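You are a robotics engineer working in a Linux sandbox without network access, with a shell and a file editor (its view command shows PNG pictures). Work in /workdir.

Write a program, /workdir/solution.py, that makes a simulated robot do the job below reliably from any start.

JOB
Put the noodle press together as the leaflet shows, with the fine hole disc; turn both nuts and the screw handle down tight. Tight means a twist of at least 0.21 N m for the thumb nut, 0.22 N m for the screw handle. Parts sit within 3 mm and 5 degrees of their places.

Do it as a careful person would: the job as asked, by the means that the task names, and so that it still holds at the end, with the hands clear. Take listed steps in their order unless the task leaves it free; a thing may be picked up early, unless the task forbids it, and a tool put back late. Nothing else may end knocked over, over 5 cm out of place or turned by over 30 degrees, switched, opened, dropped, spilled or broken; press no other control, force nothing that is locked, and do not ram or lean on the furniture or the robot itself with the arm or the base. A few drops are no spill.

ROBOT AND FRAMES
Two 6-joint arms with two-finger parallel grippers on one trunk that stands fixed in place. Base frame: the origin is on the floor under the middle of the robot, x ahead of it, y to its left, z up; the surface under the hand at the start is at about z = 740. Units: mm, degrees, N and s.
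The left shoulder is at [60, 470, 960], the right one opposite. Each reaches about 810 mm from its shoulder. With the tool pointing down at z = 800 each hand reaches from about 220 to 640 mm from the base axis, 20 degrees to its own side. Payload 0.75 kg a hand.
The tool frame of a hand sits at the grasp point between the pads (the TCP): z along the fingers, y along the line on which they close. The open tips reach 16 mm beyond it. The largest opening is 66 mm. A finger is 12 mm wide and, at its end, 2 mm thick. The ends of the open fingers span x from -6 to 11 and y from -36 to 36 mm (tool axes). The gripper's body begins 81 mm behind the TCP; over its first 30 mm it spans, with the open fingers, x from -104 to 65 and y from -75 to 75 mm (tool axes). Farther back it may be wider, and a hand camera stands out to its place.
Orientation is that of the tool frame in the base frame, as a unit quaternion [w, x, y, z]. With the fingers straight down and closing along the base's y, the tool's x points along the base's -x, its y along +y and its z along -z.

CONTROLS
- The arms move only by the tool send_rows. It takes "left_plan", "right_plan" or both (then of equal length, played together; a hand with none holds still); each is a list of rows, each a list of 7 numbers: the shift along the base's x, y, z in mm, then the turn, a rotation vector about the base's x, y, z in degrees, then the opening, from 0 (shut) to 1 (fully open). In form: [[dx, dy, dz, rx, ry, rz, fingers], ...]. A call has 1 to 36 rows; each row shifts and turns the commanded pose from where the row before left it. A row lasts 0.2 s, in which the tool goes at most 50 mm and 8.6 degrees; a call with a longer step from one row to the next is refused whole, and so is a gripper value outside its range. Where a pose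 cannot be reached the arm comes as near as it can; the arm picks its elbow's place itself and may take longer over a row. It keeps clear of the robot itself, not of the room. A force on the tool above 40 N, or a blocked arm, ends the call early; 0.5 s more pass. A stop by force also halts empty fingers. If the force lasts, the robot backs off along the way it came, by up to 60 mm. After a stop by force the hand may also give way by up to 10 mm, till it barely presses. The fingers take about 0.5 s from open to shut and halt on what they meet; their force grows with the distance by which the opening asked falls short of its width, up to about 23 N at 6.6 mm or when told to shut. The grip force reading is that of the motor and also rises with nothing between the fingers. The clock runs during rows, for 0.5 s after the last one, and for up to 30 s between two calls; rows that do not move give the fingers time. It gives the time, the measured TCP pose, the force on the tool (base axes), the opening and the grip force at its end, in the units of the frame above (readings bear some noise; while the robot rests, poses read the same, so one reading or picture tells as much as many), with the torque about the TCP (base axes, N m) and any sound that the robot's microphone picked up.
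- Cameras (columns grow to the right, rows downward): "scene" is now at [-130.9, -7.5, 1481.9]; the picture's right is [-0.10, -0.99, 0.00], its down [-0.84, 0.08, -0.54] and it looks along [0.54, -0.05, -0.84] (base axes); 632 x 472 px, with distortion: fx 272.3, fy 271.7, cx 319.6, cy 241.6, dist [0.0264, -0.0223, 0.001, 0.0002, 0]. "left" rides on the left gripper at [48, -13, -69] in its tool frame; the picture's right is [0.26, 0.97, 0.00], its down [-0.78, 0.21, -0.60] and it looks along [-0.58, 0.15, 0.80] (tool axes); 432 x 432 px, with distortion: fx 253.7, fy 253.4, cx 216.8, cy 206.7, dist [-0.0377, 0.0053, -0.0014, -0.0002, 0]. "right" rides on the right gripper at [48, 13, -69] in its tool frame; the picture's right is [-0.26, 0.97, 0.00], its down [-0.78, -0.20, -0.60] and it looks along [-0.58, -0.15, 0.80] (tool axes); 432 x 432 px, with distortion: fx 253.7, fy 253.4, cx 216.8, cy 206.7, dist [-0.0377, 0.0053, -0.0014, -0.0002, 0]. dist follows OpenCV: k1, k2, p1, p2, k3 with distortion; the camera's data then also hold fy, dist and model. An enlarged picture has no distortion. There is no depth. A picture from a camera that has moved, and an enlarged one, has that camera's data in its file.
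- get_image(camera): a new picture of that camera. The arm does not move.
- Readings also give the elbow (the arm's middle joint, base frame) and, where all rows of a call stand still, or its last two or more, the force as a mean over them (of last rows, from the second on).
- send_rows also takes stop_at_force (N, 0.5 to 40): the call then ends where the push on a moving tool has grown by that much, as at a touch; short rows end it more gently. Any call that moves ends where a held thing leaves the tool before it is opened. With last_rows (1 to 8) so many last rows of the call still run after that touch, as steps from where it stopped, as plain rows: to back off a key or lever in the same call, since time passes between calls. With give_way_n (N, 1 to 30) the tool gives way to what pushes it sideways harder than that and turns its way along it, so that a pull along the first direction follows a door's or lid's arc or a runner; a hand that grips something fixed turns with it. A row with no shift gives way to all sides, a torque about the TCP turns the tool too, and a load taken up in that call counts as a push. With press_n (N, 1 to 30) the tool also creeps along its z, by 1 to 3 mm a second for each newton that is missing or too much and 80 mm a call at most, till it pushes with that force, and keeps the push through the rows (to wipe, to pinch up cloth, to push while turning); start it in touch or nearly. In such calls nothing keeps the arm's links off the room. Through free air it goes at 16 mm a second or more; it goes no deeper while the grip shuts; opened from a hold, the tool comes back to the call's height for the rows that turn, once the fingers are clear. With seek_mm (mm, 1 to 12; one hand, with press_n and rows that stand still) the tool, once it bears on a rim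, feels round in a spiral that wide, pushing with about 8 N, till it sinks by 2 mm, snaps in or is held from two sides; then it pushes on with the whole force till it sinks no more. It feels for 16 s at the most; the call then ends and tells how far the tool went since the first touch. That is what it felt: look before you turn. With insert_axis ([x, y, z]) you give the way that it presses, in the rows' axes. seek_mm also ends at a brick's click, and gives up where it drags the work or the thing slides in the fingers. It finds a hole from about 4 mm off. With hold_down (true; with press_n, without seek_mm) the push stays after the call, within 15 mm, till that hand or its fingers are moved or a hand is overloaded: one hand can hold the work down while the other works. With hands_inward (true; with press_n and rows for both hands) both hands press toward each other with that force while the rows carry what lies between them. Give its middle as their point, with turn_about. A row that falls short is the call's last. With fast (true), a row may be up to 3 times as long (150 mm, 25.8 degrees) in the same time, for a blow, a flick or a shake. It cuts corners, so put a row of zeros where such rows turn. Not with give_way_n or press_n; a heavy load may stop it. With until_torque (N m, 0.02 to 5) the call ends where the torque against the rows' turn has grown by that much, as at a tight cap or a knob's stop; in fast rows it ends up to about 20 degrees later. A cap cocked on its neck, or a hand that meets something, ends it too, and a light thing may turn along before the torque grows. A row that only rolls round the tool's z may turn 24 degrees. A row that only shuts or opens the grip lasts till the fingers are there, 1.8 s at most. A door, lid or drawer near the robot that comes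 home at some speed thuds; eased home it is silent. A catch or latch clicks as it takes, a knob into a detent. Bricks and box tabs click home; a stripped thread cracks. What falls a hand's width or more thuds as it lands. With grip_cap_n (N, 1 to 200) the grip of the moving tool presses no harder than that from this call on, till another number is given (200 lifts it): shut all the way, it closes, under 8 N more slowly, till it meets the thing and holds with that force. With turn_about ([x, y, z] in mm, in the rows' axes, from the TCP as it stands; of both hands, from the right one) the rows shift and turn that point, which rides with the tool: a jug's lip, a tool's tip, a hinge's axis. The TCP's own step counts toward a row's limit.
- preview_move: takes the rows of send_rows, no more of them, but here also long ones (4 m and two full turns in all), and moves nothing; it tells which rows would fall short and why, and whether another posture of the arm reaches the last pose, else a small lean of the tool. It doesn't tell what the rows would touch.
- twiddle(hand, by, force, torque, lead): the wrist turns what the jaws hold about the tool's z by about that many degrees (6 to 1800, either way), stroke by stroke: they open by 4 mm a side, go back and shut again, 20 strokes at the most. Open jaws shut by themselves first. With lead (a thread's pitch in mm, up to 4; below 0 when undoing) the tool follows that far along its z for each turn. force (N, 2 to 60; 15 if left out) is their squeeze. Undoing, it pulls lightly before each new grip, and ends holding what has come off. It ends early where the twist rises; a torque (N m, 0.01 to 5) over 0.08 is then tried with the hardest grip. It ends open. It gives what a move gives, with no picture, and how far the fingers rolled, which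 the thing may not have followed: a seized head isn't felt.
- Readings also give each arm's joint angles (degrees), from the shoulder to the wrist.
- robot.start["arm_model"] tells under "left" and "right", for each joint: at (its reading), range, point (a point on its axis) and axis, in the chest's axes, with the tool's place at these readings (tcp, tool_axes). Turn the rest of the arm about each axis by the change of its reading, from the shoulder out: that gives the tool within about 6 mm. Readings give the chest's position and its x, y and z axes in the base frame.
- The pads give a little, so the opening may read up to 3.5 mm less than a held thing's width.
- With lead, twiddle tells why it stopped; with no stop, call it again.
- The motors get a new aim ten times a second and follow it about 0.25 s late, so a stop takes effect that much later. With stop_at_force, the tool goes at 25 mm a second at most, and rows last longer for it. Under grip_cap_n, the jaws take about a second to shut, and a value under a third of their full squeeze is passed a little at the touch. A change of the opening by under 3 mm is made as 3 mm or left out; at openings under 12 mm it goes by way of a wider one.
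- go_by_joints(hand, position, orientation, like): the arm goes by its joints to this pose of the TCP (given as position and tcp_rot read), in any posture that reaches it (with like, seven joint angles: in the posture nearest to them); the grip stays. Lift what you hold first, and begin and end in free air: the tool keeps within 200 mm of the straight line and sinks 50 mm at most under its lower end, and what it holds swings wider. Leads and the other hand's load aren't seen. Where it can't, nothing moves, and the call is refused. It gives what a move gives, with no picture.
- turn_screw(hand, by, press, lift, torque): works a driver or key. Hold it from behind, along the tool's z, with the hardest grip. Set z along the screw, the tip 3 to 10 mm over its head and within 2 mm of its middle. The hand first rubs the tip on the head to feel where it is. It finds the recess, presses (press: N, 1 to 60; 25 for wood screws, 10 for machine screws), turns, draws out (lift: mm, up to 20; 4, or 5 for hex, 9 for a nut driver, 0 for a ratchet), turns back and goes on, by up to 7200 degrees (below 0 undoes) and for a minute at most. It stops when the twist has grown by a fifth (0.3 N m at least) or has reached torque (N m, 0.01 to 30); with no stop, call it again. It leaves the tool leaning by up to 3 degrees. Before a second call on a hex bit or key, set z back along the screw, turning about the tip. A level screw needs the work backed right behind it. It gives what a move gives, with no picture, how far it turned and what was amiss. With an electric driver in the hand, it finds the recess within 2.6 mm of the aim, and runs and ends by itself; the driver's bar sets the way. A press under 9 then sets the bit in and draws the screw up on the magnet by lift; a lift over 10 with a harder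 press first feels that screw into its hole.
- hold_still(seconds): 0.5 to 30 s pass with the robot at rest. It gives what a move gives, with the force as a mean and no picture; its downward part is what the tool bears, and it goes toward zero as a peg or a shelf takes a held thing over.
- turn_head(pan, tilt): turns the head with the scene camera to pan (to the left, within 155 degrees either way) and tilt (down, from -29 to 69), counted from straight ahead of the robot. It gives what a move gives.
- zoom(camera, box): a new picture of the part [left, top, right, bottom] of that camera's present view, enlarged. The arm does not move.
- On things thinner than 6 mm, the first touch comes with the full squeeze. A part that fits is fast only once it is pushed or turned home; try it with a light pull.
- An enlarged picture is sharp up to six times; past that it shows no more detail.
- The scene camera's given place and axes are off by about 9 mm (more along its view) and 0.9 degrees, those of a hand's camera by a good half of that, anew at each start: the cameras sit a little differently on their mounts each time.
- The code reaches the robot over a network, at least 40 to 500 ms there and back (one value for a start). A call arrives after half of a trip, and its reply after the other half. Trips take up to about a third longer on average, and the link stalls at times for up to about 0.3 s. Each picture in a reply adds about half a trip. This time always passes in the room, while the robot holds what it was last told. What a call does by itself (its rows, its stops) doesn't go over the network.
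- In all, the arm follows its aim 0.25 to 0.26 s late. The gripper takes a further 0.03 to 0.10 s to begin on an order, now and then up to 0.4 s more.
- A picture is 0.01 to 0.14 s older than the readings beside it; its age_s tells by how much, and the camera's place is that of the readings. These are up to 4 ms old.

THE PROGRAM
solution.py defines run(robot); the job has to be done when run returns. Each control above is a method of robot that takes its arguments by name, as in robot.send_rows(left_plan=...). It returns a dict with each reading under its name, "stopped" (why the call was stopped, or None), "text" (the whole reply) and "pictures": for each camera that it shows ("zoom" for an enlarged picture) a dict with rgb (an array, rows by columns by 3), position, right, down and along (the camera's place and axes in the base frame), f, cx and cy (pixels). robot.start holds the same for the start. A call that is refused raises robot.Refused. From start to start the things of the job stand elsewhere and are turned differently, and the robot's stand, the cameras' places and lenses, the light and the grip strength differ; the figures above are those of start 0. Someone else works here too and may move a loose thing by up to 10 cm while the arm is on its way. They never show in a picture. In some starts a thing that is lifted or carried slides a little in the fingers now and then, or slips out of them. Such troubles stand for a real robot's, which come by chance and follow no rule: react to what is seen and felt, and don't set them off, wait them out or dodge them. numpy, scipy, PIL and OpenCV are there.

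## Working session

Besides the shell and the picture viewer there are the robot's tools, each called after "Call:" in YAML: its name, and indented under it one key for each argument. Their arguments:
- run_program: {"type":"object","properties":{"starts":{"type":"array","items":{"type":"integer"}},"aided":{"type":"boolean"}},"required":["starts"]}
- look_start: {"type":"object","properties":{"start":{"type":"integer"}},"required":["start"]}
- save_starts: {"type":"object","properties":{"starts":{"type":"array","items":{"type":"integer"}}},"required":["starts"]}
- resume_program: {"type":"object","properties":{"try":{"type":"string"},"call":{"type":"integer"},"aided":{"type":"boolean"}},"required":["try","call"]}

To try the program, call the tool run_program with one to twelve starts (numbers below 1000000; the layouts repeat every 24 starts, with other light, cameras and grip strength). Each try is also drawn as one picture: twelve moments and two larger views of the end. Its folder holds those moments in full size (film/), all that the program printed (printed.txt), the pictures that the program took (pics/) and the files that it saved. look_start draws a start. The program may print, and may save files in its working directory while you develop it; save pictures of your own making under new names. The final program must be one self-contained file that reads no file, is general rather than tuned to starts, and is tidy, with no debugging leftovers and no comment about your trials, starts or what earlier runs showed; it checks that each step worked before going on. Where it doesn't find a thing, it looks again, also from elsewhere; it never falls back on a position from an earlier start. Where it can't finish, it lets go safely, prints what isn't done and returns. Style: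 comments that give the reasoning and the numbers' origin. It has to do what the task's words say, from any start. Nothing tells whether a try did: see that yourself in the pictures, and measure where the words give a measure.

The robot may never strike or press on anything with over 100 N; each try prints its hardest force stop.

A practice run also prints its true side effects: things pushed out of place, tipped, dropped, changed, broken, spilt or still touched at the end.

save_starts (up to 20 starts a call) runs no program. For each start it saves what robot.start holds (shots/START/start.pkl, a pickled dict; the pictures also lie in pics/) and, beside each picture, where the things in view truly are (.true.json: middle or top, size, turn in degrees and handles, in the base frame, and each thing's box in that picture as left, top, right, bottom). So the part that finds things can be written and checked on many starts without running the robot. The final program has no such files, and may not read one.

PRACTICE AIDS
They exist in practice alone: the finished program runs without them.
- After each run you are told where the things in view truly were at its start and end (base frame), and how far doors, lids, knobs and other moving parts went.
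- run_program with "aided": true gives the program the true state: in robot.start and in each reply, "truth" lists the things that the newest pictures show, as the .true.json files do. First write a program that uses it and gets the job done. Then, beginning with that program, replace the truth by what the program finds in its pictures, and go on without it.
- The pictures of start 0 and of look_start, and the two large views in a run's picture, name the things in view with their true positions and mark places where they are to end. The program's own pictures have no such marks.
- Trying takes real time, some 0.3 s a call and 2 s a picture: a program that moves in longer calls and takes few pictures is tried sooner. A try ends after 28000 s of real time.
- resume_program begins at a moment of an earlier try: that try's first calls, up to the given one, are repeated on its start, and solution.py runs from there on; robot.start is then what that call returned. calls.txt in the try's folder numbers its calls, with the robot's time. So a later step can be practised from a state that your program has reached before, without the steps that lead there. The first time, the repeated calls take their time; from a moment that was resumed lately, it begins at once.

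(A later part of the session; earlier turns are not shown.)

```bash
cd /workdir; cat src/90_job.py
```

```text
# ---------------------------------------------------------------- the job

class Job:
    def __init__(self, robot):
        self.rig = Rig(robot)
        new = functools.partial(Thing, self.rig.belief)
        self.leaflet, self.frame, self.block = new(LEAFLET), new(FRAME), new(BLOCK)
        self.dish, self.barrel, self.piston, self.bar, self.screw = map(new, (DISH, BARREL, PISTON, BAR, SCREW))
        self.discs = [new(DISC, raised=STAND_TOP), new(DISC, raised=STAND_TOP)]
        self.nuts = [new(NUT, "first nut"), new(NUT, "second nut")]
        # Large things are searched for first: a small one may fit a part of a large one.
        self.loose = [self.frame, self.bar, self.dish, self.screw, self.barrel, self.block, self.piston,
                      *self.discs, *self.nuts]
        self.done = []

    def pending(self):
        """The parts still to go on, in the leaflet's order, each with its seat and how closely it is lined up
        (a third of its play)."""
        frame = self.frame
        steps = [(self.dish, Seat(frame, pose((0, 0, BASE_TOP)), lift=50, drop=0.5, sideways=92), 0.8),
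                 (self.discs[0], Seat(frame, pose((0, 0, LEDGE)), 15, 60, drop=17), 0.8),
                 (self.barrel, Seat(frame, pose((0, 0, LEDGE + 3)), 12, 50), 1.0),
                 (self.piston, Seat(self.barrel, pose(), 60, 25), 0.6),
                 (self.bar, Seat(frame, pose((0, 0, BAR_SEAT)), 30, 20), 0.7),
                 # The nuts and the screw slide on freely; only their last 7 and 10 mm are turned.
                 (self.nuts[0], Seat(frame, pose((-STUD, 0, NUT_SEAT)), 16, 12, drop=7, plumb=True), 0.6),
                 (self.nuts[1], Seat(frame, pose((STUD, 0, NUT_SEAT)), 16, 12, drop=7, plumb=True), 0.6),
                 (self.screw, Seat(frame, pose((0, 0, BOSS_TOP - 57)), 57, 10, drop=10, plumb=True), 0.8)]
        return [step for step in steps if step[0] not in self.done]

    # ---- looking

    def overview(self):
        return self.rig.head.panorama(np.r_[grid(*ZONE.T, (TABLE, TABLE + 100)), [[850, 0, TABLE + 290]]])

    def wake(self):
        """Finds the things, and how the arms and cameras truly stand to them."""
        rig = self.rig
        for arm in rig.arms:
            arm.follow(arm.eased([arm.goal, PARK]))
        view = self.overview()
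        rig.discover(view, [self.leaflet], np.array([[560, -350], [900, 350]]))
        rig.discover(view, self.loose)
        rig.near = near_edge(view)
        self.discs.sort(key=lambda disc: -hole_count(view, disc) if disc in rig.things else -FEW_HOLES)
        for arm in rig.arms:
            with contextlib.suppress(Trouble):  # every later picture adds to the calibration, too
                self.calibrate(arm)
        for disc in [disc for disc in self.discs if disc in rig.things]:
            stand = Thing(rig.belief, STAND)
            stand.put(None, STAND.lying(*disc.place[:2, 3]), flat(2))
            rig.things.append(stand)

    def calibrate(self, arm):
        """Ties the hand's camera to its fingers, and both to the table, by pictures from several poses."""
        rig = self.rig
        rig.park(rig.other(arm))
        rig.travel(arm, np.array([-35 * np.sign(arm.link.shoulder[1]), -10, 100, 0, 90, 0]))
        for opening in (10, 33, WIDEST):
            arm.grip(opening)
            rig.observe(View(arm.camera.enlarge((40, 90), (382, 432)), arm.camera), arm)
        for rolls in ((-30, 0, 30), (-120, -90, 90, 120)) if self.frame in rig.things else ():
            q = rig.vantage(arm, apply(self.frame.place, [(0, 0, 80)]), 330, rolls, but=self.frame)
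            if q is not None:
                rig.travel(arm, q)
                view = arm.camera.shoot()
                for thing in sorted(rig.things, key=lambda thing: thing is not self.frame):
                    if arm.camera.sees(thing.outline)[1].mean() > 0.7:
                        rig.observe(view, thing)

    def survey(self):
        """Checks where everything stands, since someone may have moved it, and searches for what is missing."""
        def in_doubt(thing):
            if thing not in rig.things:
                return True
            thing.loosen(flat(0.7, 0.5))
            whole = len(Trace(view, thing.shape, thing.place, whole=True))
            return not rig.observe(view, thing) and rig.shown(view, thing) > 0.6 * whole

        rig = self.rig
        for arm in rig.arms:
            rig.park(arm)
        view = self.overview()
        self.frame.refuted = []  # nothing else can be mistaken for it
        rig.discover(view, [thing for thing in self.loose if thing.parent is None and in_doubt(thing)])
        if self.frame not in rig.things:
            self.sweep(self.frame, 420)
        rig.ghosts = []

    def look_from_afar(self, points, distance):
        """A picture of these points from the nearer free hand that gets a sight of them; None if neither does."""
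        rig = self.rig
        for arm in sorted(rig.arms, key=lambda arm: norm(points[0] - arm.link.shoulder)):
            q = None if arm.load else rig.vantage(arm, points, distance)
            if q is not None:
                rig.park(rig.other(arm))
                rig.travel(arm, q)
                arm.grip(WIDEST)
                return arm.camera.shoot()
        return None

    def sweep(self, thing, distance=300):
        """Searches the table with the hands' cameras, beginning where the thing was last."""
        spots = [thing.middle * (1, 1, 0) + TABLE * UP, *grid((330, 480, 630), range(-450, 451, 180), [TABLE])]
        for spot in sorted(spots, key=lambda spot: norm(spot - thing.middle)):
            view = self.look_from_afar(spot + ring_of(40, 15), distance)
            if view:
                self.rig.discover(view, [thing])
            if thing in self.rig.things:
                return
        raise Trouble(f"the {thing.name} is not to be found")

    def seek(self, thing, seat):
        """Finds a part that the scene camera does not show on the table: it may have dropped into its seat."""
        rig, last = self.rig, thing.place
        place = shifted(seat.turned(thing.kind, yaw_of(last) - yaw_of(seat.place)).place, seat.drop * seat.plumb * UP)
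        view = self.look_from_afar(apply(place, thing.kind.balls[:, :3]), 230)
        if view and rig.observe(view, self.frame):
            thing.put(seat.parent, place, [3, 3, 4, 4, 4, 10])
            # The empty ring has edges much like those of a disc, but not its colour.
            empty = thing.kind is DISC and colour_share(view, colours(view), DISC, thing.place)[0] < 0.3
            if not empty and rig.observe(view, thing, least=0.55):
                rig.things.append(thing)
                return
            thing.put(None, last, np.zeros(6))
        self.sweep(thing)

    # ---- building

    def at_hand(self, thing):
        """Whether a part lies on the table, ready to be taken."""
        return thing in self.rig.things and thing.parent is None and not thing.upside_down

    def movable(self, but=None):
        return [thing for thing, _, _ in self.pending() if self.at_hand(thing) and thing.kind is not DISC and thing is not but]

    def shift(self, move):
        pick(self.rig, move.arm, move.thing, move.grip)
        lay_down(self.rig, move.arm, move.seat)

    def able(self):
        return [arm for arm in self.rig.arms if workable(arm, self.frame.place)]

    def nearest(self):
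        return min(self.able() or self.rig.arms, key=lambda arm: norm(self.frame.middle - arm.link.shoulder))

    def next_move(self, thing, seat):
        """The move that brings the thing to its seat or nearer to that; None if there is none."""
        arms = self.able() if seat.plumb else self.rig.arms
        return Planner(self.rig, thing).route(seat, arms) or make_room(self.rig, thing, seat, arms, self.movable(but=thing))

    def rehearse(self, haul=None):
        """Plans the rest of the job, after a haul if one is given, without moving. Gives the number of parts that
        would be left over and the cost of the moves up to there."""
        def suppose(move):
            move.thing.parent, move.thing.local = move.seat.parent, move.seat.local
            # Each time that a part is laid down is a risk, most of all for the thin disc.
            costs.append(move.cost + (0 if move.seat.parent else 8 if move.thing.kind is DISC else 2))

        rig, steps, costs = self.rig, self.pending(), [haul.cost if haul else 0]
        saved = [(thing, thing.parent, thing.local) for thing in rig.things]
        try:
            for thing in haul.in_way if haul else ():
                move = out_of_way(rig, self.frame, haul, thing)
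                if not move:
                    return len(steps), np.inf
                suppose(move)
            self.frame.local = haul.path[-1] if haul else self.frame.local
            for k, (thing, seat, _) in enumerate(steps):
                for _ in range(4):
                    move = self.at_hand(thing) and self.next_move(thing, seat)
                    if not move:
                        break
                    suppose(move)
                if self.at_hand(thing) or seat.plumb and not self.able():
                    return len(steps) - k, sum(costs)
            return 0, sum(costs)
        finally:
            for thing, parent, local in saved:
                thing.parent, thing.local = parent, local

    def haul(self):
        """Pulls the frame elsewhere, after clearing its way, if the job cannot be finished where it stands and gets
        farther there. Tells whether it did."""
        rig, best = self.rig, ((self.rehearse()[0], -np.inf), None)
        for arm in rig.arms if best[0][0] else ():
            whole = 0
            for haul in itertools.islice(choice_of_hauls(rig, arm, self.frame, self.movable()), 12):
                outcome = self.rehearse(haul)
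                best, whole = min(best, (outcome, haul), key=rating), whole + (outcome[0] == 0)
                if whole == 2:
                    break
        haul = best[1]
        if haul:
            for thing in haul.in_way:
                move = out_of_way(rig, self.frame, haul, thing)
                if not move:
                    raise Trouble(f"the {thing.name} is in the frame's way")
                self.shift(move)
            self.doubt_dish()
            drag(rig, self.frame, haul)
        return bool(haul)

    def doubt_dish(self):
        """The dish stands loose on the base, so it is measured again whenever that may have shaken it."""
        self.done = [thing for thing in self.done if thing is not self.dish]

    def carry(self, move, within):
        """Takes a part to its seat."""
        rig, thing, arm = self.rig, move.thing, move.arm
        pick(rig, arm, thing, move.grip)
        if thing is self.screw:
            fold(rig, arm, self.frame)
        if not as_planned(arm, move.grip.hold):
            move = Planner(rig, thing).direct(move.seat, [arm])
        if not move:
            raise Trouble(f"the {thing.name} does not get to its place as it lies in the fingers")
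        bring(rig, arm, move.seat)
        insert(rig, arm, move.seat, within)

    def fetch(self, thing, seat, within):
        """Makes one move toward getting the thing into its seat; gives the arm that has put it there, if one has."""
        held = thing.parent in self.rig.arms
        if thing.kind in FROM_BELOW and thing.upside_down:
            turn_over(self.rig, thing)
            return None
        # The frame is best pulled near while it is bare.
        if not held and not (self.done and self.able()) and self.haul():
            return None
        move = self.next_move(thing, seat)
        if move and move.seat.parent:
            self.carry(move, within)
            return move.arm
        if held and not (move and move.thing is thing):
            self.put_aside(thing.parent)
        elif move:
            self.shift(move)
        elif not self.haul():
            raise Trouble(f"neither hand gets the {thing.name} to its place")
        return None

    def advance(self, thing, seat, within):
        """Gets on with one step; tells whether the thing is now in its seat, and tight if it screws."""
        def entered():
            """Whether the thing is in its seat, or lacks only being turned down or centred."""
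            aside, _, tilt = misfit(thing, seat)
            nearly = seat.plumb and aside < 4 or seat.sideways and aside < 20 and tilt < 4
            return seated(thing, seat) or thing.parent is seat.parent and nearly

        rig = self.rig
        for arm in rig.arms:
            if arm.load not in (None, thing):
                self.put_aside(arm)
        if thing not in rig.things:
            self.seek(thing, seat)
        if thing.parent is seat.parent and not entered():
            inspect(rig, self.nearest(), thing, [2, 2, 3, 4, 4, 1], views=2)
        if not entered():
            arm = self.fetch(thing, seat, within)
            if arm is None:
                return False
            if not entered():
                raise Trouble(f"the {thing.name} does not sit right")
        elif seat.plumb and not self.able():
            if not self.haul():
                raise Trouble("the frame cannot be brought within reach")
            return False
        else:
            arm = self.nearest()
        if seat.plumb:
            screw_home(rig, arm, thing, seat)
        elif seat.sideways:
            # Half of what is allowed, or three quarters once other parts are in the way of the hand.
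            centre(rig, arm, thing, seat, within, 2.2 if self.done else 1.5)
        if not seated(thing, seat):
            raise Trouble(f"the {thing.name} is off its place")
        if thing is self.bar:  # it lies level on the posts, with 0.75 mm of play round the studs
            thing.put(seat.parent, seat.place, flat(0.4, 0.3))
        return True

    def build(self):
        """Works on the first step that is not done, till all are or one has gone wrong a dozen times."""
        mishaps = collections.Counter()
        for _ in range(70):
            if not self.pending():
                return
            thing, seat, within = self.pending()[0]
            try:
                self.recover(afresh=mishaps[thing] % 3 == 2)
                self.survey()
                if self.advance(thing, seat, within):
                    self.done.append(thing)
                    if thing is self.screw:
                        self.doubt_dish()
            except (Trouble, np.linalg.LinAlgError) as trouble:
                mishaps[thing] += 1
                if mishaps[thing] == 12:
                    raise Trouble(trouble) from trouble
                print(f"Trying again, as {trouble}.")
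                for arm in self.rig.arms:
                    arm.shunned = np.r_[arm.shunned, [arm.q]]
                if isinstance(trouble, WrongDisc):
                    self.discs.reverse()

    # ---- when something goes wrong

    def put_aside(self, arm):
        """Lays what a hand holds on a free spot, so that it can be taken afresh."""
        move = Planner(self.rig, arm.load).aside([arm], lambda place: 0)
        if move:
            with contextlib.suppress(Trouble):
                lay_down(self.rig, arm, move.seat)
        if arm.load:
            set_down(self.rig, arm)

    def recover(self, afresh):
        """After a mishap: opens the hands that hold nothing, and if asked, puts down what the others hold."""
        for arm in self.rig.arms:
            if arm.load and not holds(arm, arm.held.width):
                self.rig.forget(arm.load)
            if arm.load and afresh:
                self.put_aside(arm)
            elif not arm.load and arm.order == 0:
                arm.grip(min(arm.opening + 12, WIDEST))

    def leave(self):
        """Leaves the hands empty and clear."""
        for act in (lambda: self.recover(afresh=True), *(functools.partial(self.rig.park, arm) for arm in self.rig.arms)):
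            try:
                act()
            except Trouble as trouble:
                print(f"While clearing the hands: {trouble}.")


def run(robot):
    job = Job(robot)
    try:
        job.wake()
        job.build()
    except Trouble as trouble:
        print(f"Giving up, as {trouble}.")
    job.leave()
    undone = [thing.name for thing, _, _ in job.pending()]
    print("Not done: " + ", ".join(undone) if undone else "The press is put together, and the nuts and the screw are tight.")
```

```bash
cd /workdir; cat src/10_geom.py src/55_belief.py; sed -n 1,234p src/30_parts.py
```

```text
import collections
import contextlib
import functools
import itertools

import cv2
import numpy as np
from scipy.spatial import ConvexHull
from scipy.spatial.distance import cdist
from scipy.spatial.transform import Rotation

UP = np.array([0.0, 0.0, 1.0])
TABLE = 740.0  # height of the work surface, from the task


# ---------------------------------------------------------------- poses (4 x 4, mm and degrees)

def rot(vector):
    return cv2.Rodrigues(np.radians(np.asarray(vector, float)))[0]


def turn_of(matrix):
    return Rotation.from_matrix(matrix[:3, :3]).as_rotvec(degrees=True)


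def pose(place=(0, 0, 0), turn=(0, 0, 0)):
    out = np.eye(4)
    out[:3, :3] = turn if np.ndim(turn) == 2 else rot(turn)
    out[:3, 3] = place
    return out


def upright(x, y, z, yaw=0.0):
    return pose((x, y, z), (0, 0, yaw))


def spun(angle):
    return upright(0, 0, 0, angle)


def inv(t):
    return pose(-t[:3, :3].T @ t[:3, 3], t[:3, :3].T)


def apply(t, points):
    return np.asarray(points, float) @ t[:3, :3].T + t[:3, 3]


def shifted(t, by):
    return pose(t[:3, 3] + by, t[:3, :3])


def turned_about(t, point, turn):
    return pose(point, turn) @ shifted(t, -point)


def rating(option):
    """Options are tuples that begin with their cost or merit."""
    return option[0]


def unit(v):
    v = np.asarray(v, float)
    return v / np.maximum(np.linalg.norm(v, axis=-1, keepdims=True), 1e-12)


def norm(v):
    return float(np.linalg.norm(v))


def wrap(angle, period=360.0):
    return (angle + period / 2) % period - period / 2


def bearing(v):
    return float(np.degrees(np.arctan2(v[1], v[0])))


def yaw_of(t):
    return bearing(t[:3, 0])


def swing(a, b):
    """The least turn that takes direction a to direction b."""
    a, b = unit(a), unit(b)
    axis = np.cross(a, b)
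    return unit(axis) * np.degrees(np.arctan2(norm(axis), a @ b))


def tilt_of(t):
    return norm(swing(t[:3, 2], UP))


def gap(a, b):
    """Shift and turn, in base axes, from pose a to pose b."""
    return np.r_[b[:3, 3] - a[:3, 3], turn_of(b[:3, :3] @ a[:3, :3].T)]


def nudged(t, by):
    return pose(t[:3, 3] + by[:3], rot(by[3:]) @ t[:3, :3])


def lever(arm):
    """Takes a small shift and turn about one point to the same about a point that lies arm farther."""
    out = np.eye(6)
    out[:3, 3:] = np.radians(np.cross(np.eye(3), arm)).T
    return out


def both_turned(t):
    return np.kron(np.eye(2), t[:3, :3])


# ---------------------------------------------------------------- what is believed, and how surely

class Belief:
    """One Kalman filter over the poses of all things, the cameras' mounts and the arms' errors.

    The readings are some degrees off, so only pictures tie a hand to a part. Every fit of a shape in a picture
    measures the pose between a camera and a thing, and corrects all that has a share in that pose.
    """

    def __init__(self):
        self.nodes, self.spread = [], np.zeros((0, 0))

    def add(self, node, size):
        self.nodes.append(node)
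        self.spread = np.pad(self.spread, (0, size))
        return slice(len(self.spread) - size, len(self.spread))

    def rates(self, node, point):
        """How a node's pose, taken about that point, changes with the whole state."""
        out = np.zeros((6, len(self.spread)))
        while node is not None:
            out[:, node.slots] = lever(point - node.place[:3, 3]) @ node.rates()
            node = node.parent
        return out

    def between(self, node, other):
        """The same for the pose of one node as seen from another, and the covariance of that pose."""
        point = node.place[:3, 3]
        rates = self.rates(node, point) - self.rates(other, point)
        return rates, rates @ self.spread @ rates.T

    def expect(self, node, camera):
        """As between, plus what a fit errs by of itself: 0.1 % of the distance, and 0.3 % along the sight line."""
        rates, spread = self.between(node, camera)
        sight = node.place[:3, 3] - camera.place[:3, 3]
        spread += np.diag(np.square([0.001 * norm(sight)] * 3 + [0.05] * 3))
        spread[:3, :3] += np.outer(sight, sight) * 0.003 ** 2
        return rates, spread

    def take(self, node, camera, fit):
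        rates, spread = self.expect(node, camera)
        gain = self.spread @ rates.T @ np.linalg.inv(spread)
        change = gain @ gap(node.place, fit.place)
        self.spread -= gain @ (spread - fit.spread) @ gain.T
        self.spread = (self.spread + self.spread.T) / 2
        for each in self.nodes:
            each.correct(change[each.slots])


class Node:
    """A pose that is being estimated, relative to its parent (None for the room)."""

    def __init__(self, belief, parent, place, sigma):
        self.belief, self.slots = belief, belief.add(self, len(sigma))
        self.put(parent, place, sigma)

    @property
    def place(self):
        return self.local if self.parent is None else self.parent.place @ self.local

    def rates(self):
        return np.eye(6) if self.parent is None else both_turned(self.parent.place)

    def correct(self, by):
        self.local = nudged(self.local, by)

    def put(self, parent, place, sigma, about=None):
        """Starts afresh at this pose in the room, from now on going with that parent."""
        self.parent, self.local = parent, place if parent is None else inv(parent.place) @ place
        self.belief.spread[self.slots] = self.belief.spread[:, self.slots] = 0
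        self.loosen(sigma, about)

    def loosen(self, sigma, about=None):
        """Allows for a move of that size, along and round the axes of about (by default upright, at the node)."""
        about = pose(self.place[:3, 3]) if about is None else about
        rates = self.rates().T @ lever(self.place[:3, 3] - about[:3, 3]) @ both_turned(about)
        self.belief.spread[self.slots, self.slots] += rates @ np.diag(np.square(sigma)) @ rates.T


def flat(shift, turn=0.0):
    """The spread of something that stands on a level top."""
    return [shift, shift, 0.1, 0.1, 0.1, turn]


class Thing(Node):
    """raised is the height of what it was laid out on; refuted lists places where a near look did not find it."""

    def __init__(self, belief, kind, name=None, raised=0.0):
        self.kind, self.shape, self.name = kind, kind.shape, name or kind.name
        self.raised, self.refuted, self.moved = raised, [], False
        super().__init__(belief, None, pose(), np.zeros(6))

    @property
    def root(self):
        """The lowest thing of the stack that this one belongs to."""
        return self.parent.root if isinstance(self.parent, Thing) else self

    @property
    def upside_down(self):
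        """Whether it lies on its top, or is held from below."""
        return self.local[2, 2] * (1 if isinstance(self.parent, Arm) else -1) > 0.4

    @property
    def outline(self):
        return apply(self.place, self.kind.balls[:, :3])

    @property
    def middle(self):
        return apply(self.place, self.shape.middle)


class Camera(Node):
    def __init__(self, rig, name, arm, sigma):
        self.rig, self.name, self.arm = rig, name, arm
        picture = rig.last["pictures"][name]
        self.told, self.count = camera_pose(picture), 1
        if arm:
            self.told = inv(arm.read) @ self.told
        super().__init__(rig.belief, arm, arm.place @ self.told if arm else self.told, sigma)
        self.whole = View(picture, self)
        self.size = np.array([self.whole.width, self.whole.height], float)

    def sees(self, points, tool=None):
        """The points' pixels, and which of them are in the picture (with the tool there, if given)."""
        self.whole.place = self.place if tool is None else tool @ self.local
        pixel = self.whole.project(points)
        return pixel, self.whole.inside(pixel, 6) & (self.whole.local(points)[:, 2] > 30)

    def enlarge(self, low, high):
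        picture = self.rig.ask("zoom", camera=self.name, box=[float(v) for v in (*low, *high)])["pictures"]["zoom"]
        if self.arm:
            # The arm creeps, and the picture tells the reading of its own moment, more finely than a call does.
            # The mount that ties the two is the mean over all pictures.
            self.count += 1
            self.told = nudged(self.told, gap(self.told, inv(self.arm.called) @ camera_pose(picture)) / self.count)
            self.arm.note(camera_pose(picture) @ inv(self.told))
        return picture

    def shoot(self, points=None, margin=0.0):
        """A picture, enlarged (which also undistorts it) to show the points with so many mm round them."""
        middle = half = self.size / 2
        if points is not None:
            pixel, shown = self.sees(points)
            if shown.any():
                scale = self.whole.scale(points[shown].mean(0))
                border = margin * scale + 5
                low, high = (pixel.min(0) - border).clip(0, self.size), (pixel.max(0) + border).clip(0, self.size)
                # It is sharp up to six times; and the shapes are not true enough for over 4.5 pixels a millimetre.
                half = half * min(max(((high - low) / self.size).max(), 1 / 6, scale / 4.5), 1)
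                middle = ((low + high) / 2).clip(half, self.size - half)
        return View(self.enlarge(middle - half, middle + half), self)

    def panorama(self, points, times=4.5):
        """One large picture of the points, blended from overlapping enlargements."""
        pixel = self.sees(points)[0]
        low, high = pixel.min(0).clip(0, self.size), pixel.max(0).clip(0, self.size)
        tile = self.size / times
        f, centre = self.whole.f * times, ((self.whole.cx, self.whole.cy) - low) * times
        size = tuple(int(v) for v in (high - low) * times)
        ramps = [np.minimum(np.arange(n), np.arange(n)[::-1]).clip(0, 40) for n in self.size[::-1]]
        feather = np.outer(*ramps).astype(np.float32)[..., None]
        total = np.zeros((*size[::-1], 4), np.float32)
        for corner in itertools.product(*(np.linspace(a, b - t, int((b - a - t) / (0.85 * t)) + 2)
                                          for a, b, t in zip(low, high, tile))):
            picture = self.enlarge(corner, corner + tile)
            scale = f / picture["f"]
            move = np.c_[np.eye(2) * scale, centre - scale * np.array([picture["cx"], picture["cy"]])]
            left, top = move[:, 2].clip(0).astype(int)
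            part = total[top:top + len(feather) + 20, left:left + len(feather[0]) + 20]
            move[:, 2] -= left, top
            part += cv2.warpAffine(np.dstack([picture["rgb"] * feather, feather]), move, part.shape[1::-1])
        total[..., :3] /= np.maximum(total[..., 3:], 1e-3)
        return View(dict(rgb=total[..., :3].astype(np.uint8), f=f, cx=centre[0], cy=centre[1]), self)


# ---------------------------------------------------------------- the things of the job (sizes measured in pictures)

def can(r, z0, z1, x=0.0, wall=np.inf):
    """A block of bulk, for keeping clear: centre, half sizes, corner radius, wall thickness."""
    return x, 0, (z0 + z1) / 2, 0, 0, (z1 - z0) / 2, r, wall


def slab(low, high):
    return (*np.add(low, high) / 2, *np.subtract(high, low) / 2, 0, np.inf)


def ring_of(r, z, count=8, x=0.0):
    angle = np.arange(count) * 2 * np.pi / count
    return np.c_[x + r * np.cos(angle), r * np.sin(angle), np.full(count, z)]


def grid(xs, ys, zs):
    return np.array(list(itertools.product(xs, ys, zs)), float)


class Kind:
    """A kind of thing: its edges, its bulk, spots that show its colour, the turn after which it looks the same
    (0 for a round thing), how it lies on the table, by how many degrees it may lie tipped after a fall, and
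    the colours that it shows when upside down, if these are others."""

    def __init__(self, name, shape, bulk, spots, period=0, rest=pose(), falls=(), underside=()):
        self.name, self.shape, self.period, self.rest = name, shape.done(), period, rest
        self.spots, self.underside = list(spots.items()), underside or list(spots.items())
        self.bulk = np.array(bulk, float)
        self.balls = np.vstack([self._skin(*block) for block in self.bulk])
        self.lies = [spun(yaw) @ rest for yaw in range(0, max(period, 1), 6)]
        self.fallen = [spun(yaw) @ self.tipped(angle) for angle in falls
                       for yaw in (range(0, 360, 10) if angle < 180 else range(0, max(period, 1), 6))]

    def tipped(self, angle):
        turn = pose(turn=(angle, 0, 0))
        x, y, _ = apply(turn, self.shape.middle)
        return shifted(turn, (-x, -y, -apply(turn, self.balls[:, :3])[:, 2].min()))

    @staticmethod
    def _skin(x, y, z, hx, hy, hz, r, _):
        """Points (as balls of no radius) on the outside of one block."""
        def steps(half):
            return np.linspace(-half, half, int(half / 9) + 2)
        if r:
            points = np.vstack([ring_of(r, h, int(r / 3) + 6) for h in steps(hz)])
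        else:
            points = grid(steps(hx), steps(hy), steps(hz))
        return np.c_[points + (x, y, z), np.zeros(len(points))]

    def lying(self, x, y, yaw=0.0):
        return upright(x, y, TABLE, yaw) @ self.rest


BASE_TOP, LEDGE, RING_TOP, BAR_SEAT, NUT_SEAT, BOSS_TOP, STUD_TOP = 14.0, 75.0, 90.0, 190.0, 204.0, 212.0, 220.0
STUD = 75.0  # from the frame's middle to a post
STAND_TOP = 12.0  # each disc is laid out on a stand
HANDLE = (0, 0, 90)  # the middle of the screw's handle, from its tip


def frame_kind():
    s, bulk = Shape(), [slab((-95, -65, 0), (95, 65, BASE_TOP)), can(33, 70, RING_TOP, wall=5)]
    s.box((-95, -65, -1), (95, 65, BASE_TOP), 5.5, bottom=0.5)
    for x in (-STUD, STUD):
        s.rod((x, 0, 21), (x, 0, 190), 7)
        s.rod((x, 0, 191), (x, 0, 218), 3.7, 0.6, 2.5)
        s.turned([(11, 12, 0, 0), (11, 18, 0.3, 0), (7, 20, 0, 0), (7, 190, 1, 0.3), (3.6, 190, 0, 0),
                  (3.6, 219, 0, 0), (3.3, STUD_TOP, 1, 0.3), (0, STUD_TOP, 0, 0)], (x, 0))
        near, far = sorted(np.sign(x) * np.array([31, 86]))
        s.box((near, -11, 70), (far, 11, 82), 2)
        bulk += [can(7, 12, 190, x), can(4, 190, STUD_TOP, x), can(11, 12, 18, x), slab((near, -11, 70), (far, 11, 82))]
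    s.turned([(19, 70, 1, 0), (33, 70, 1, 0), (33, RING_TOP, 1, 0.5), (28.4, RING_TOP, 1, 0.5), (26.3, LEDGE, 0, 0.3),
              (19, LEDGE, 1, 0.3)], closed=True)
    s.rod((0, 0, 70), (0, 0, RING_TOP), 33)
    return Kind("frame", s, bulk, {"green": grid((-85, -45, 0, 45, 85), (-55, -30, 30, 55), [BASE_TOP])}, 180)


def dish_kind():
    s = Shape()
    s.turned([(0, 0, 0, 0), (41.4, 0, 1, 0), (50.35, 16.1, 1, 0), (50.5, 17, 1, 0.5), (47.35, 17, 1, 1),
              (40.6, 1.2, 0, 1), (0, 1.2, 0, 0)])
    return Kind("dish", s, [can(50.3, 0, 17, wall=9)], {"grey": np.r_[ring_of(44, 9, 12), ring_of(20, 1)]})


def disc_kind():
    s = Shape(1.0)
    s.turned([(0, 0, 0, 0), (23.7, 0, 1, 0), (25.5, 1.8, 1, 0), (25.5, 2.4, 1, 0), (24.9, 3, 1, 0), (0, 3, 0, 0)])
    return Kind("disc", s, [can(25.5, 0, 3)], {"brass": ring_of(21.5, 3, 12)})


def stand_kind():
    s = Shape()
    s.turned([(0, 0, 0, 0), (15, 0, 1, 0), (15, STAND_TOP, 1, 0), (0, STAND_TOP, 0, 0)])
    return Kind("stand", s, [can(15, 0, STAND_TOP)], {})


def barrel_kind():
    s = Shape()
    s.turned([(21.5, 0, 1, 0), (24, 0, 1, 0), (25, 1, 1, 0), (25, 58.5, 1, 0), (23.5, 60, 1, 0), (21.5, 60, 1, 1)],
             closed=True)
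    s.rod((0, 0, 2), (0, 0, 58), 25)
    return Kind("barrel", s, [can(25, 0, 60, wall=3.5)], {"brass": np.r_[ring_of(20, 8), ring_of(20, 28)]},
                falls=[90])


def piston_kind():
    s = Shape(1.0)
    s.turned([(0, 0, 0, 0), (19.9, 0, 1, 0), (20.9, 1, 1, 0), (20.9, 19, 1, 0), (19.9, 20, 1, 0), (8.9, 20, 0, 0.4),
              (8.9, 74, 1, 0), (7.9, 75, 1, 0.3), (0, 75, 0, 0)])
    s.rod((0, 0, 2), (0, 0, 18), 20.9)
    s.rod((0, 0, 20), (0, 0, 73), 8.9)
    return Kind("piston", s, [can(20.9, 0, 20), can(8.9, 20, 75)],
                {"grey": np.r_[ring_of(16, 10), grid((0,), (0,), (35, 45, 55, 65))]}, falls=[102])


def bar_kind():
    s = Shape()
    s.box((-92, -15, 0), (92, 15, 14), 0.2, top=0.3, bottom=0.6)
    for x in (-STUD, STUD):
        s.circle((x, 0), 4.75, 14, (0, 1), (-1, 0), 1, 1)
    for x, r in ((-STUD, 4.75), (0, 6.4), (STUD, 4.75)):
        s.circle((x, 0), r, 0, (0, -1), (-1, 0), 1, 1)
    s.turned([(14, 14, 0, 1), (14, 22, 1, 0.3), (8.4, 22, 1, 0.5), (6.4, 20, 0, 0), (0, 20, 0, 0)])
    s.rod((0, 0, 15), (0, 0, 21), 14)
    paint = grid((-86, -60, -45, -30, 30, 45, 60, 86), (-8, 8), (8,))
    return Kind("bar", s, [slab((-92, -15, 0), (92, 15, 14)), can(14, 14, 22)], {"green": paint, "brass": ring_of(11, 22, 6)},
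                180, falls=[180], underside=[("green", paint), ("green", ring_of(10, 0, 6))])


def nut_kind():
    s = Shape(0.8)
    # The rim is scalloped, so the hole's sharp edge counts for more.
    s.turned([(4.3, 0, 2, 2), (9, 0, 0.2, 0.5), (9, 4, 0, 0.5), (13.6, 4, 0.6, 0), (14.83, 5.2, 0.6, 0),
              (14.83, 14.6, 0.6, 0), (13.6, 16, 0.6, 0), (4.3, 16, 2, 2)], closed=True, ribs=18)
    s.rod((0, 0, 5.2), (0, 0, 14.6), 14.9)
    return Kind("nut", s, [can(15, 4, 16), can(9, 0, 4)], {"brass": ring_of(10, 13)}, falls=[90, 180])


def screw_kind():
    s = Shape(1.0)
    s.box((-31, -9, 81), (31, 9, 99), 6)
    s.turned([(0, 0, 0, 0), (4, 0, 1, 0), (5, 1.5, 0, 0), (5, 57, 0, 0), (11, 57, 1, 0.5), (11, 63, 1, 0.5),
              (7, 63, 0, 0.3), (7, 83, 0, 0)])
    s.rod((0, 0, 3), (0, 0, 55), 5.56, 0.6, 4)
    s.rod((0, 0, 57), (0, 0, 63), 11)
    s.rod((0, 0, 63), (0, 0, 81), 7)
    # Lying, it rests on collar and handle, so its tip points 3 degrees up.
    return Kind("screw", s, [can(6, 0, 57), can(11, 57, 63), can(7, 63, 81), slab((-31, -9, 81), (31, 9, 99))],
                {"red": grid((-24, -12, 0, 12, 24), (0,), (87, 93)), "grey": grid((0,), (0,), (10, 25, 40, 60))},
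                360, pose((0, 60, 14.1), (93, 0, 0)))


def block_kind():
    s = Shape()
    s.box((-20, -20, 0), (20, 20, 58), 0.3, top=0.4, sides=0.3)
    s.circle((0, 0), 7.5, 58, (0, 1), (-1, 0), 1, 1)
    return Kind("block", s, [slab((-20, -20, 0), (20, 20, 58))],
                {"brass": np.r_[ring_of(15, 58), ring_of(15, 12)]}, 90)


def leaflet_kind():
    """The leaning board, in its own plane: its rim, the printed grid and the dark view from above."""
    s = Shape(4.0)
    s.box((-210, 0, -2), (210, 302, 0), top=1.0)
    lines = [((x, 7), (x, 271)) for x in np.linspace(-201, 201, 6)] + [((-201, y), (201, y)) for y in (7, 139, 271)]
    patch = [(123.4, 38.7), (196.3, 38.7), (196.3, 87.8), (123.4, 87.8)]
    for weight, edges in ((0.4, lines), (1.0, zip(patch, patch[1:] + patch[:1]))):
        for a, b in edges:
            s.line((*a, 0), (*b, 0), UP, UP, 0, 0, weight)
    return Kind("leaflet", s, [slab((-210, 0, -25), (210, 302, 0))], {"green": grid((130, 142, 178, 190), (44, 82), (0,))},
                360, pose((0, -94, 1), (61, 0, 0)))


FRAME, DISH, DISC, STAND, BARREL, PISTON, BAR, NUT, SCREW, BLOCK, LEAFLET = (make() for make in (
    frame_kind, dish_kind, disc_kind, stand_kind, barrel_kind, piston_kind, bar_kind, nut_kind, screw_kind,
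    block_kind, leaflet_kind))
LEAFLET.lies = [spun(yaw) @ LEAFLET.rest for yaw in range(-120, -59, 2)]  # it faces the robot


# ---------------------------------------------------------------- the gripper (tool axes)

WIDEST, TIP = 66.0, 16.0


def finger_section(z, opening):
    """x range, inner and outer y of a finger at depth z. The fingers are wedges whose tips meet first."""
    back = TIP - z
    inner = opening / 2 - 0.1 + 0.103 * back
    return -1.8 - 0.371 * back, 8.2 + 0.17 * back, inner, inner + 1.9 + 0.447 * back


def lowest_tip(tool, opening):
    low, high, _, outer = finger_section(TIP, opening)
    return apply(tool, grid((low, high), (-outer, outer), [TIP]))[:, 2].min()


@functools.lru_cache(64)
def jaws(opening):
    """The fingers as the hand's camera sees them."""
    s = Shape(0.7)
    for side in (-1, 1):
        def corner(z, which):
            low, high, inner, outer = finger_section(z, opening)
            x, y = ((high - 0.02 * (TIP - z), inner), (low, inner), (high + 0.02 * (TIP - z) - 0.2, outer), (low, outer))[which]
            return x, side * y, z
        inside, outside, front, back = (0, -side, -0.1), (0, side, 0.35), (1, 0, 0.2), (-1, 0, 0.35)
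        s.line(corner(TIP, 0), corner(-29, 0), inside, front)
        s.line(corner(TIP, 1), corner(-39, 1), inside, back)
        s.line(corner(TIP, 2), corner(-19, 2), outside, front)
        s.line(corner(TIP, 0), corner(TIP, 1), inside, UP)
        s.line(corner(TIP, 0), corner(TIP, 2), front, UP)
        s.solid([corner(z, k) for z in (TIP, -52) for k in range(4)])
        s.solid([corner(z, k) for z in (-36, -75) for k in range(4)]
                + [(30, side * y, -52) for y in finger_section(-52, opening)[2:]])
    return s.done()


@functools.lru_cache(64)
def hand_balls(hand, opening):
    """Balls (x, y, z, radius) that fill the fingers, and those that fill the rest of the hand."""
    fingers = []
    for z in (15, 9, 2, -7, -18, -30, -42, -54, -68):
        low, high, inner, outer = finger_section(max(z, -56), opening)
        r = min((outer - inner) / 2, 1 + (TIP - z) / 4)
        high = 29 if z < -45 else high  # near its root the finger bulges toward the camera
        fingers += [(x, side * (inner + outer) / 2, z, r) for side in (-1, 1)
                    for x in np.linspace(low + 0.7 * r, high - 0.7 * r, 3)]
    body = [(x, y, -95, 17) for x in (-21, 11) for y in np.linspace(-62, 62, 8)]
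    body += [(52, 16 if hand == "right" else -16, -93, 17), (32, 0, -98, 14),  # the hand's camera on its stalk
             (-96, 0, -121, 27), (-80, 0, -138, 27), (-50, 0, -135, 20),  # the housing opposite
             (-8, 0, -130, 38), (0, 0, -165, 33), (0, 0, -200, 38)]
    return np.array(fingers), np.array(body, float)
```

```bash
cd /workdir; cat dev/log.py; cat dev/lifts2.py; ls runs | tail -30
```

```text
# ======== DEV LOGGING ========
def _wrap(name,before=None,after=None,owner=None):
    G=globals(); f=getattr(owner,name) if owner else G[name]
    def g(*a,**k):
        if before: before(*a,**k)
        r=f(*a,**k)
        if after: after(r,*a,**k)
        return r
    setattr(owner,name,g) if owner else G.__setitem__(name,g)
def T(): return '[%d t=%.0f]'%(SPY.n,SPY.t)
def tr(thing): truth(thing.kind.name,'frame')
EV=[]
def ev(s): EV.append(s)
_wrap('pick',lambda rig,a,t,g:print(T(),'PICK',t.name,a.hand,'from',t.place[:3,3],'tilt %.0f'%tilt_of(t.place@g.hold@pose(turn=(180,0,0))),'w',g.width,'back',g.backward),
      lambda r,rig,a,t,g:print(T(),'  picked',a.reading('opening'),a.reading('finger_force'),'in hand',gap(inv(g.hold),t.local)))
_wrap('lay_down',lambda rig,a,s:(print(T(),'LAY',a.load.name,s.place[:3,3]),ev('lay '+a.load.name)))
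_wrap('set_down',lambda rig,a:(print(T(),'SETDOWN',a.load.name),ev('SETDOWN '+a.load.name)))
_wrap('bring',lambda rig,a,s:print(T(),'BRING',a.load.name))
_wrap('drag',lambda rig,f,h:(print(T(),'HAUL',h.arm.hand,h.post,len(h.path),gap(h.path[0],h.path[-1]),[t.name for t in h.in_way]),ev('haul %s %d'%(h.arm.hand,10*len(h.path)))),lambda r,rig,f,h:(print(T(),'  hauled',gap(h.path[-1],f.place)),truth('frame','dish')))
_wrap('pull',lambda rig,f,h,s:print(T(),' PULL',len(s),gap(s[0],s[-1]),'cost %.1f'%pinch(rig,h,f,s)[0]),lambda r,rig,f,h,s:(print(T(),'  pulled',gap(s[-1],f.place)),ev('pull')))
_wrap('line_up',None,lambda r,rig,arm,seat,w:print(T(),'  lined',gap(seat.way(inv(arm.load.local))[-2],arm.place)))
_wrap('push',None,lambda r,arm,*a,**k:print('    push short',r,arm.reading('ft_force')),Arm)
_wrap('let_go',lambda arm,parent,*a:print(T(),'  let go',arm.load.name,parent and (inv(parent.place)@arm.load.place)[:3,3],'tilt %.1f'%tilt_of(arm.load.place),'tool',parent and (inv(parent.place)@arm.place)[:3,3]))
def _insp(r,rig,arm,thing,*a,**k):
    print(T(),'  inspected',thing.name,thing.local[:3,3],'tilt %.1f'%tilt_of(thing.local),'world',gap(thing.root.place,thing.place)[:2]); tr(thing)
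    ev('%s@%.1f'%(thing.name,norm(thing.local[:2,3])))
_wrap('inspect',None,_insp)
_wrap('insert',None,lambda r,rig,arm,seat,w:print(T(),'  inserted'))
_wrap('take_again',None,lambda r,rig,arm,thing,seat:print(T(),'  stroke',thing.name,np.array(misfit(thing,seat)),'off',gap(arm.place,over_thread(arm,thing)),'open',arm.reading('opening'),arm.reading('finger_force')))
_tighten=tighten
def tighten(arm,idle):
    ser=[]; f=arm.follow
    def note():
        y=''
        if 'now' in SPY.__dict__ and os.environ.get('YAW','1'):
            SPY.zoom(camera=arm.hand,box=[100,150,330,380]); c=[t for t in SPY.now if t['name'] in('thumb nut','screw handle')]
            if c: y='/%.0f'%min(c,key=lambda t:norm((arm.place[:3,3]-t['centre'])[:2]))['yaw']
        ser.append('%.0f:%.2f%s'%(arm.q[5],arm.twist,y))
    def follow(*a,**k):
        r=f(*a,**k); note(); return r
    note(); arm.follow=follow
    try: r=_tighten(arm,idle)
    finally: del arm.follow
    note()
    print(T(),'  TWIST %.2f idle %.2f'%(r,idle),arm.reading('opening'),arm.reading('finger_force'),' '.join(ser)); ev('%.2f'%r)
    return r
_wrap('fold',None,lambda r,rig,arm,f:print(T(),'  folded %.1f'%norm(swing(-arm.load.local[:3,2],UP)),apply(arm.load.local,HANDLE)))
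_wrap('advance',lambda job,thing,*a:checkpoint(job,thing.name),lambda r,job,thing,s,w:(print(T(),'ADVANCED',thing.name,r,np.array(misfit(thing,s))),r and ev('['+thing.name+']')),Job)
_wrap('rehearse',None,lambda r,job,h=None:print('  rehearsed',h and (h.arm.hand,len(h.path)),r[0],'%.1f'%r[1]),Job)
_wrap('wake',None,lambda r,job:print(T(),'WOKE near',job.rig.near,'missing',[t.name for t in job.loose+[job.leaflet] if t not in job.rig.things]),Job)
_wrap('forget',lambda rig,t:print(T(),'  FORGET',t.name,t.place[:3,3]),None,Rig)
_wrap('back_out',lambda rig,a:(print(T(),'  BACK OUT'),ev('backout')),None,Rig)
_wrap('sweep',lambda job,t,*a:(print(T(),'  SWEEP',t.name),ev('sweep')),None,Job)
_wrap('put_aside',lambda job,a:print(T(),'  PUT ASIDE'),None,Job)
def _cap(job,*a,**k):
    if SPY.t>float(os.environ.get('CAP',2900)): raise SystemError('TIME CAP')
_wrap('survey',_cap,None,Job)
_ti=Trouble.__init__
def _trouble(self,*a):
    _ti(self,*a); print(T(),'TROUBLE',*a); ev('!%d %s'%(SPY.n,*a))
Trouble.__init__=_trouble
_hc=hole_count
def hole_count(*a):
    n=_hc(*a); print('    holes',n); return n
_init=Job.__init__
def _remember(job,robot):
    global JOB
    JOB=job; _init(job,robot)
Job.__init__=_remember
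def _end(job):
    say('; '.join(EV)[-1500:])
    say(T(),'END cpu %.0f rss %d'%(time.process_time(),resource.getrusage(resource.RUSAGE_SELF).ru_maxrss/1024),'pending',[s[0].name for s in job.pending()])
_run=run
def run(robot):
    try: _run(spy(robot))
    except SystemError: ev('TIME CAP')
    except Exception:
        print(traceback.format_exc()); checkpoint(JOB,'CRASH'); raise
    finally: _end(JOB)
def resume(robot,path):
    spy(robot); job=restore(path)
    def go():
        try: job.build()
        except Trouble as t: print('Giving up',t)
        job.leave()
    try: guarded(job,go)
    finally: _end(job)
_wrap('turn_over',lambda rig,t:(print(T(),'TURN OVER',t.name),ev('turnover '+t.name)),lambda r,rig,t:print(T(),'  turned over',t.local[:3,3],tilt_of(t.local)))
_wrap('grasp',None,lambda r,rig,a,t,g:print(T(),'  grasped',a.hand,a.reading('opening'),a.reading('finger_force')))
__name__='x'
exec(open('/workdir/dev/plantest.py').read())
import re,json
job=setup(LAY[0]); A={a.hand:a for a in job.rig.arms}; out=[]
for d in sorted(glob.glob('/workdir/runs/03[2-9]_*')+glob.glob('/workdir/runs/04*')):
    if not os.path.exists(d+'/readings.txt'): continue
    R={r[0]:r for r in map(json.loads,open(d+'/readings.txt'))}; L=open(d+'/log.txt').read()
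    for m in re.finditer(r'\[(\d+) t=\d+\] PICK bar (\w+)',L):
        n=int(m[1]); g=[k for k in sorted(R) if n<k<n+25 and R[k][2]==m[2] and R[k][8]<31 and R[k][9]>15]
        if len(g)<3: continue
        a=A[m[2]]; q=np.delete(R[g[1]][5],2)*a.link.mirror; e,w,t=a.link.chain(q); h=lambda p:norm((p-a.link.shoulder)[:2])
        seq=[R[k] for k in range(g[1]+1,g[1]+5) if k in R and R[k][2]==m[2]]
        out.append((h(t[:3,3]),'%s %s q1 %.0f q2 %.0f q4 %.0f elbow %.0f wrist %.0f tcp %.0f  z'%(os.path.basename(d),m[2][0],q[1],q[2],q[4],h(e),h(w),h(t[:3,3])),[ '%.0f%s'%(r[4][2]-R[g[1]][4][2],'!' if r[10] else '') for r in seq],'dq1',['%.1f'%(r[5][1]-R[g[1]][5][1]) for r in seq[:3]], 'F',seq[0][6]))
for o in sorted(out,key=rating)[-45:]: print(*o[1:])
038_start2
038_start27
038_start33
038_start35
038_start4
038_start5
038_start6
038_start8
039_start3
039_start4
039_start7
039_start9
040_start3
040_start4
040_start7
040_start9
041_start0
041_start3
041_start7
041_start9
042_start27
042_start35
042_start48
042_start49
042_start5
042_start50
042_start52
042_start54
042_start55
042_start56
```

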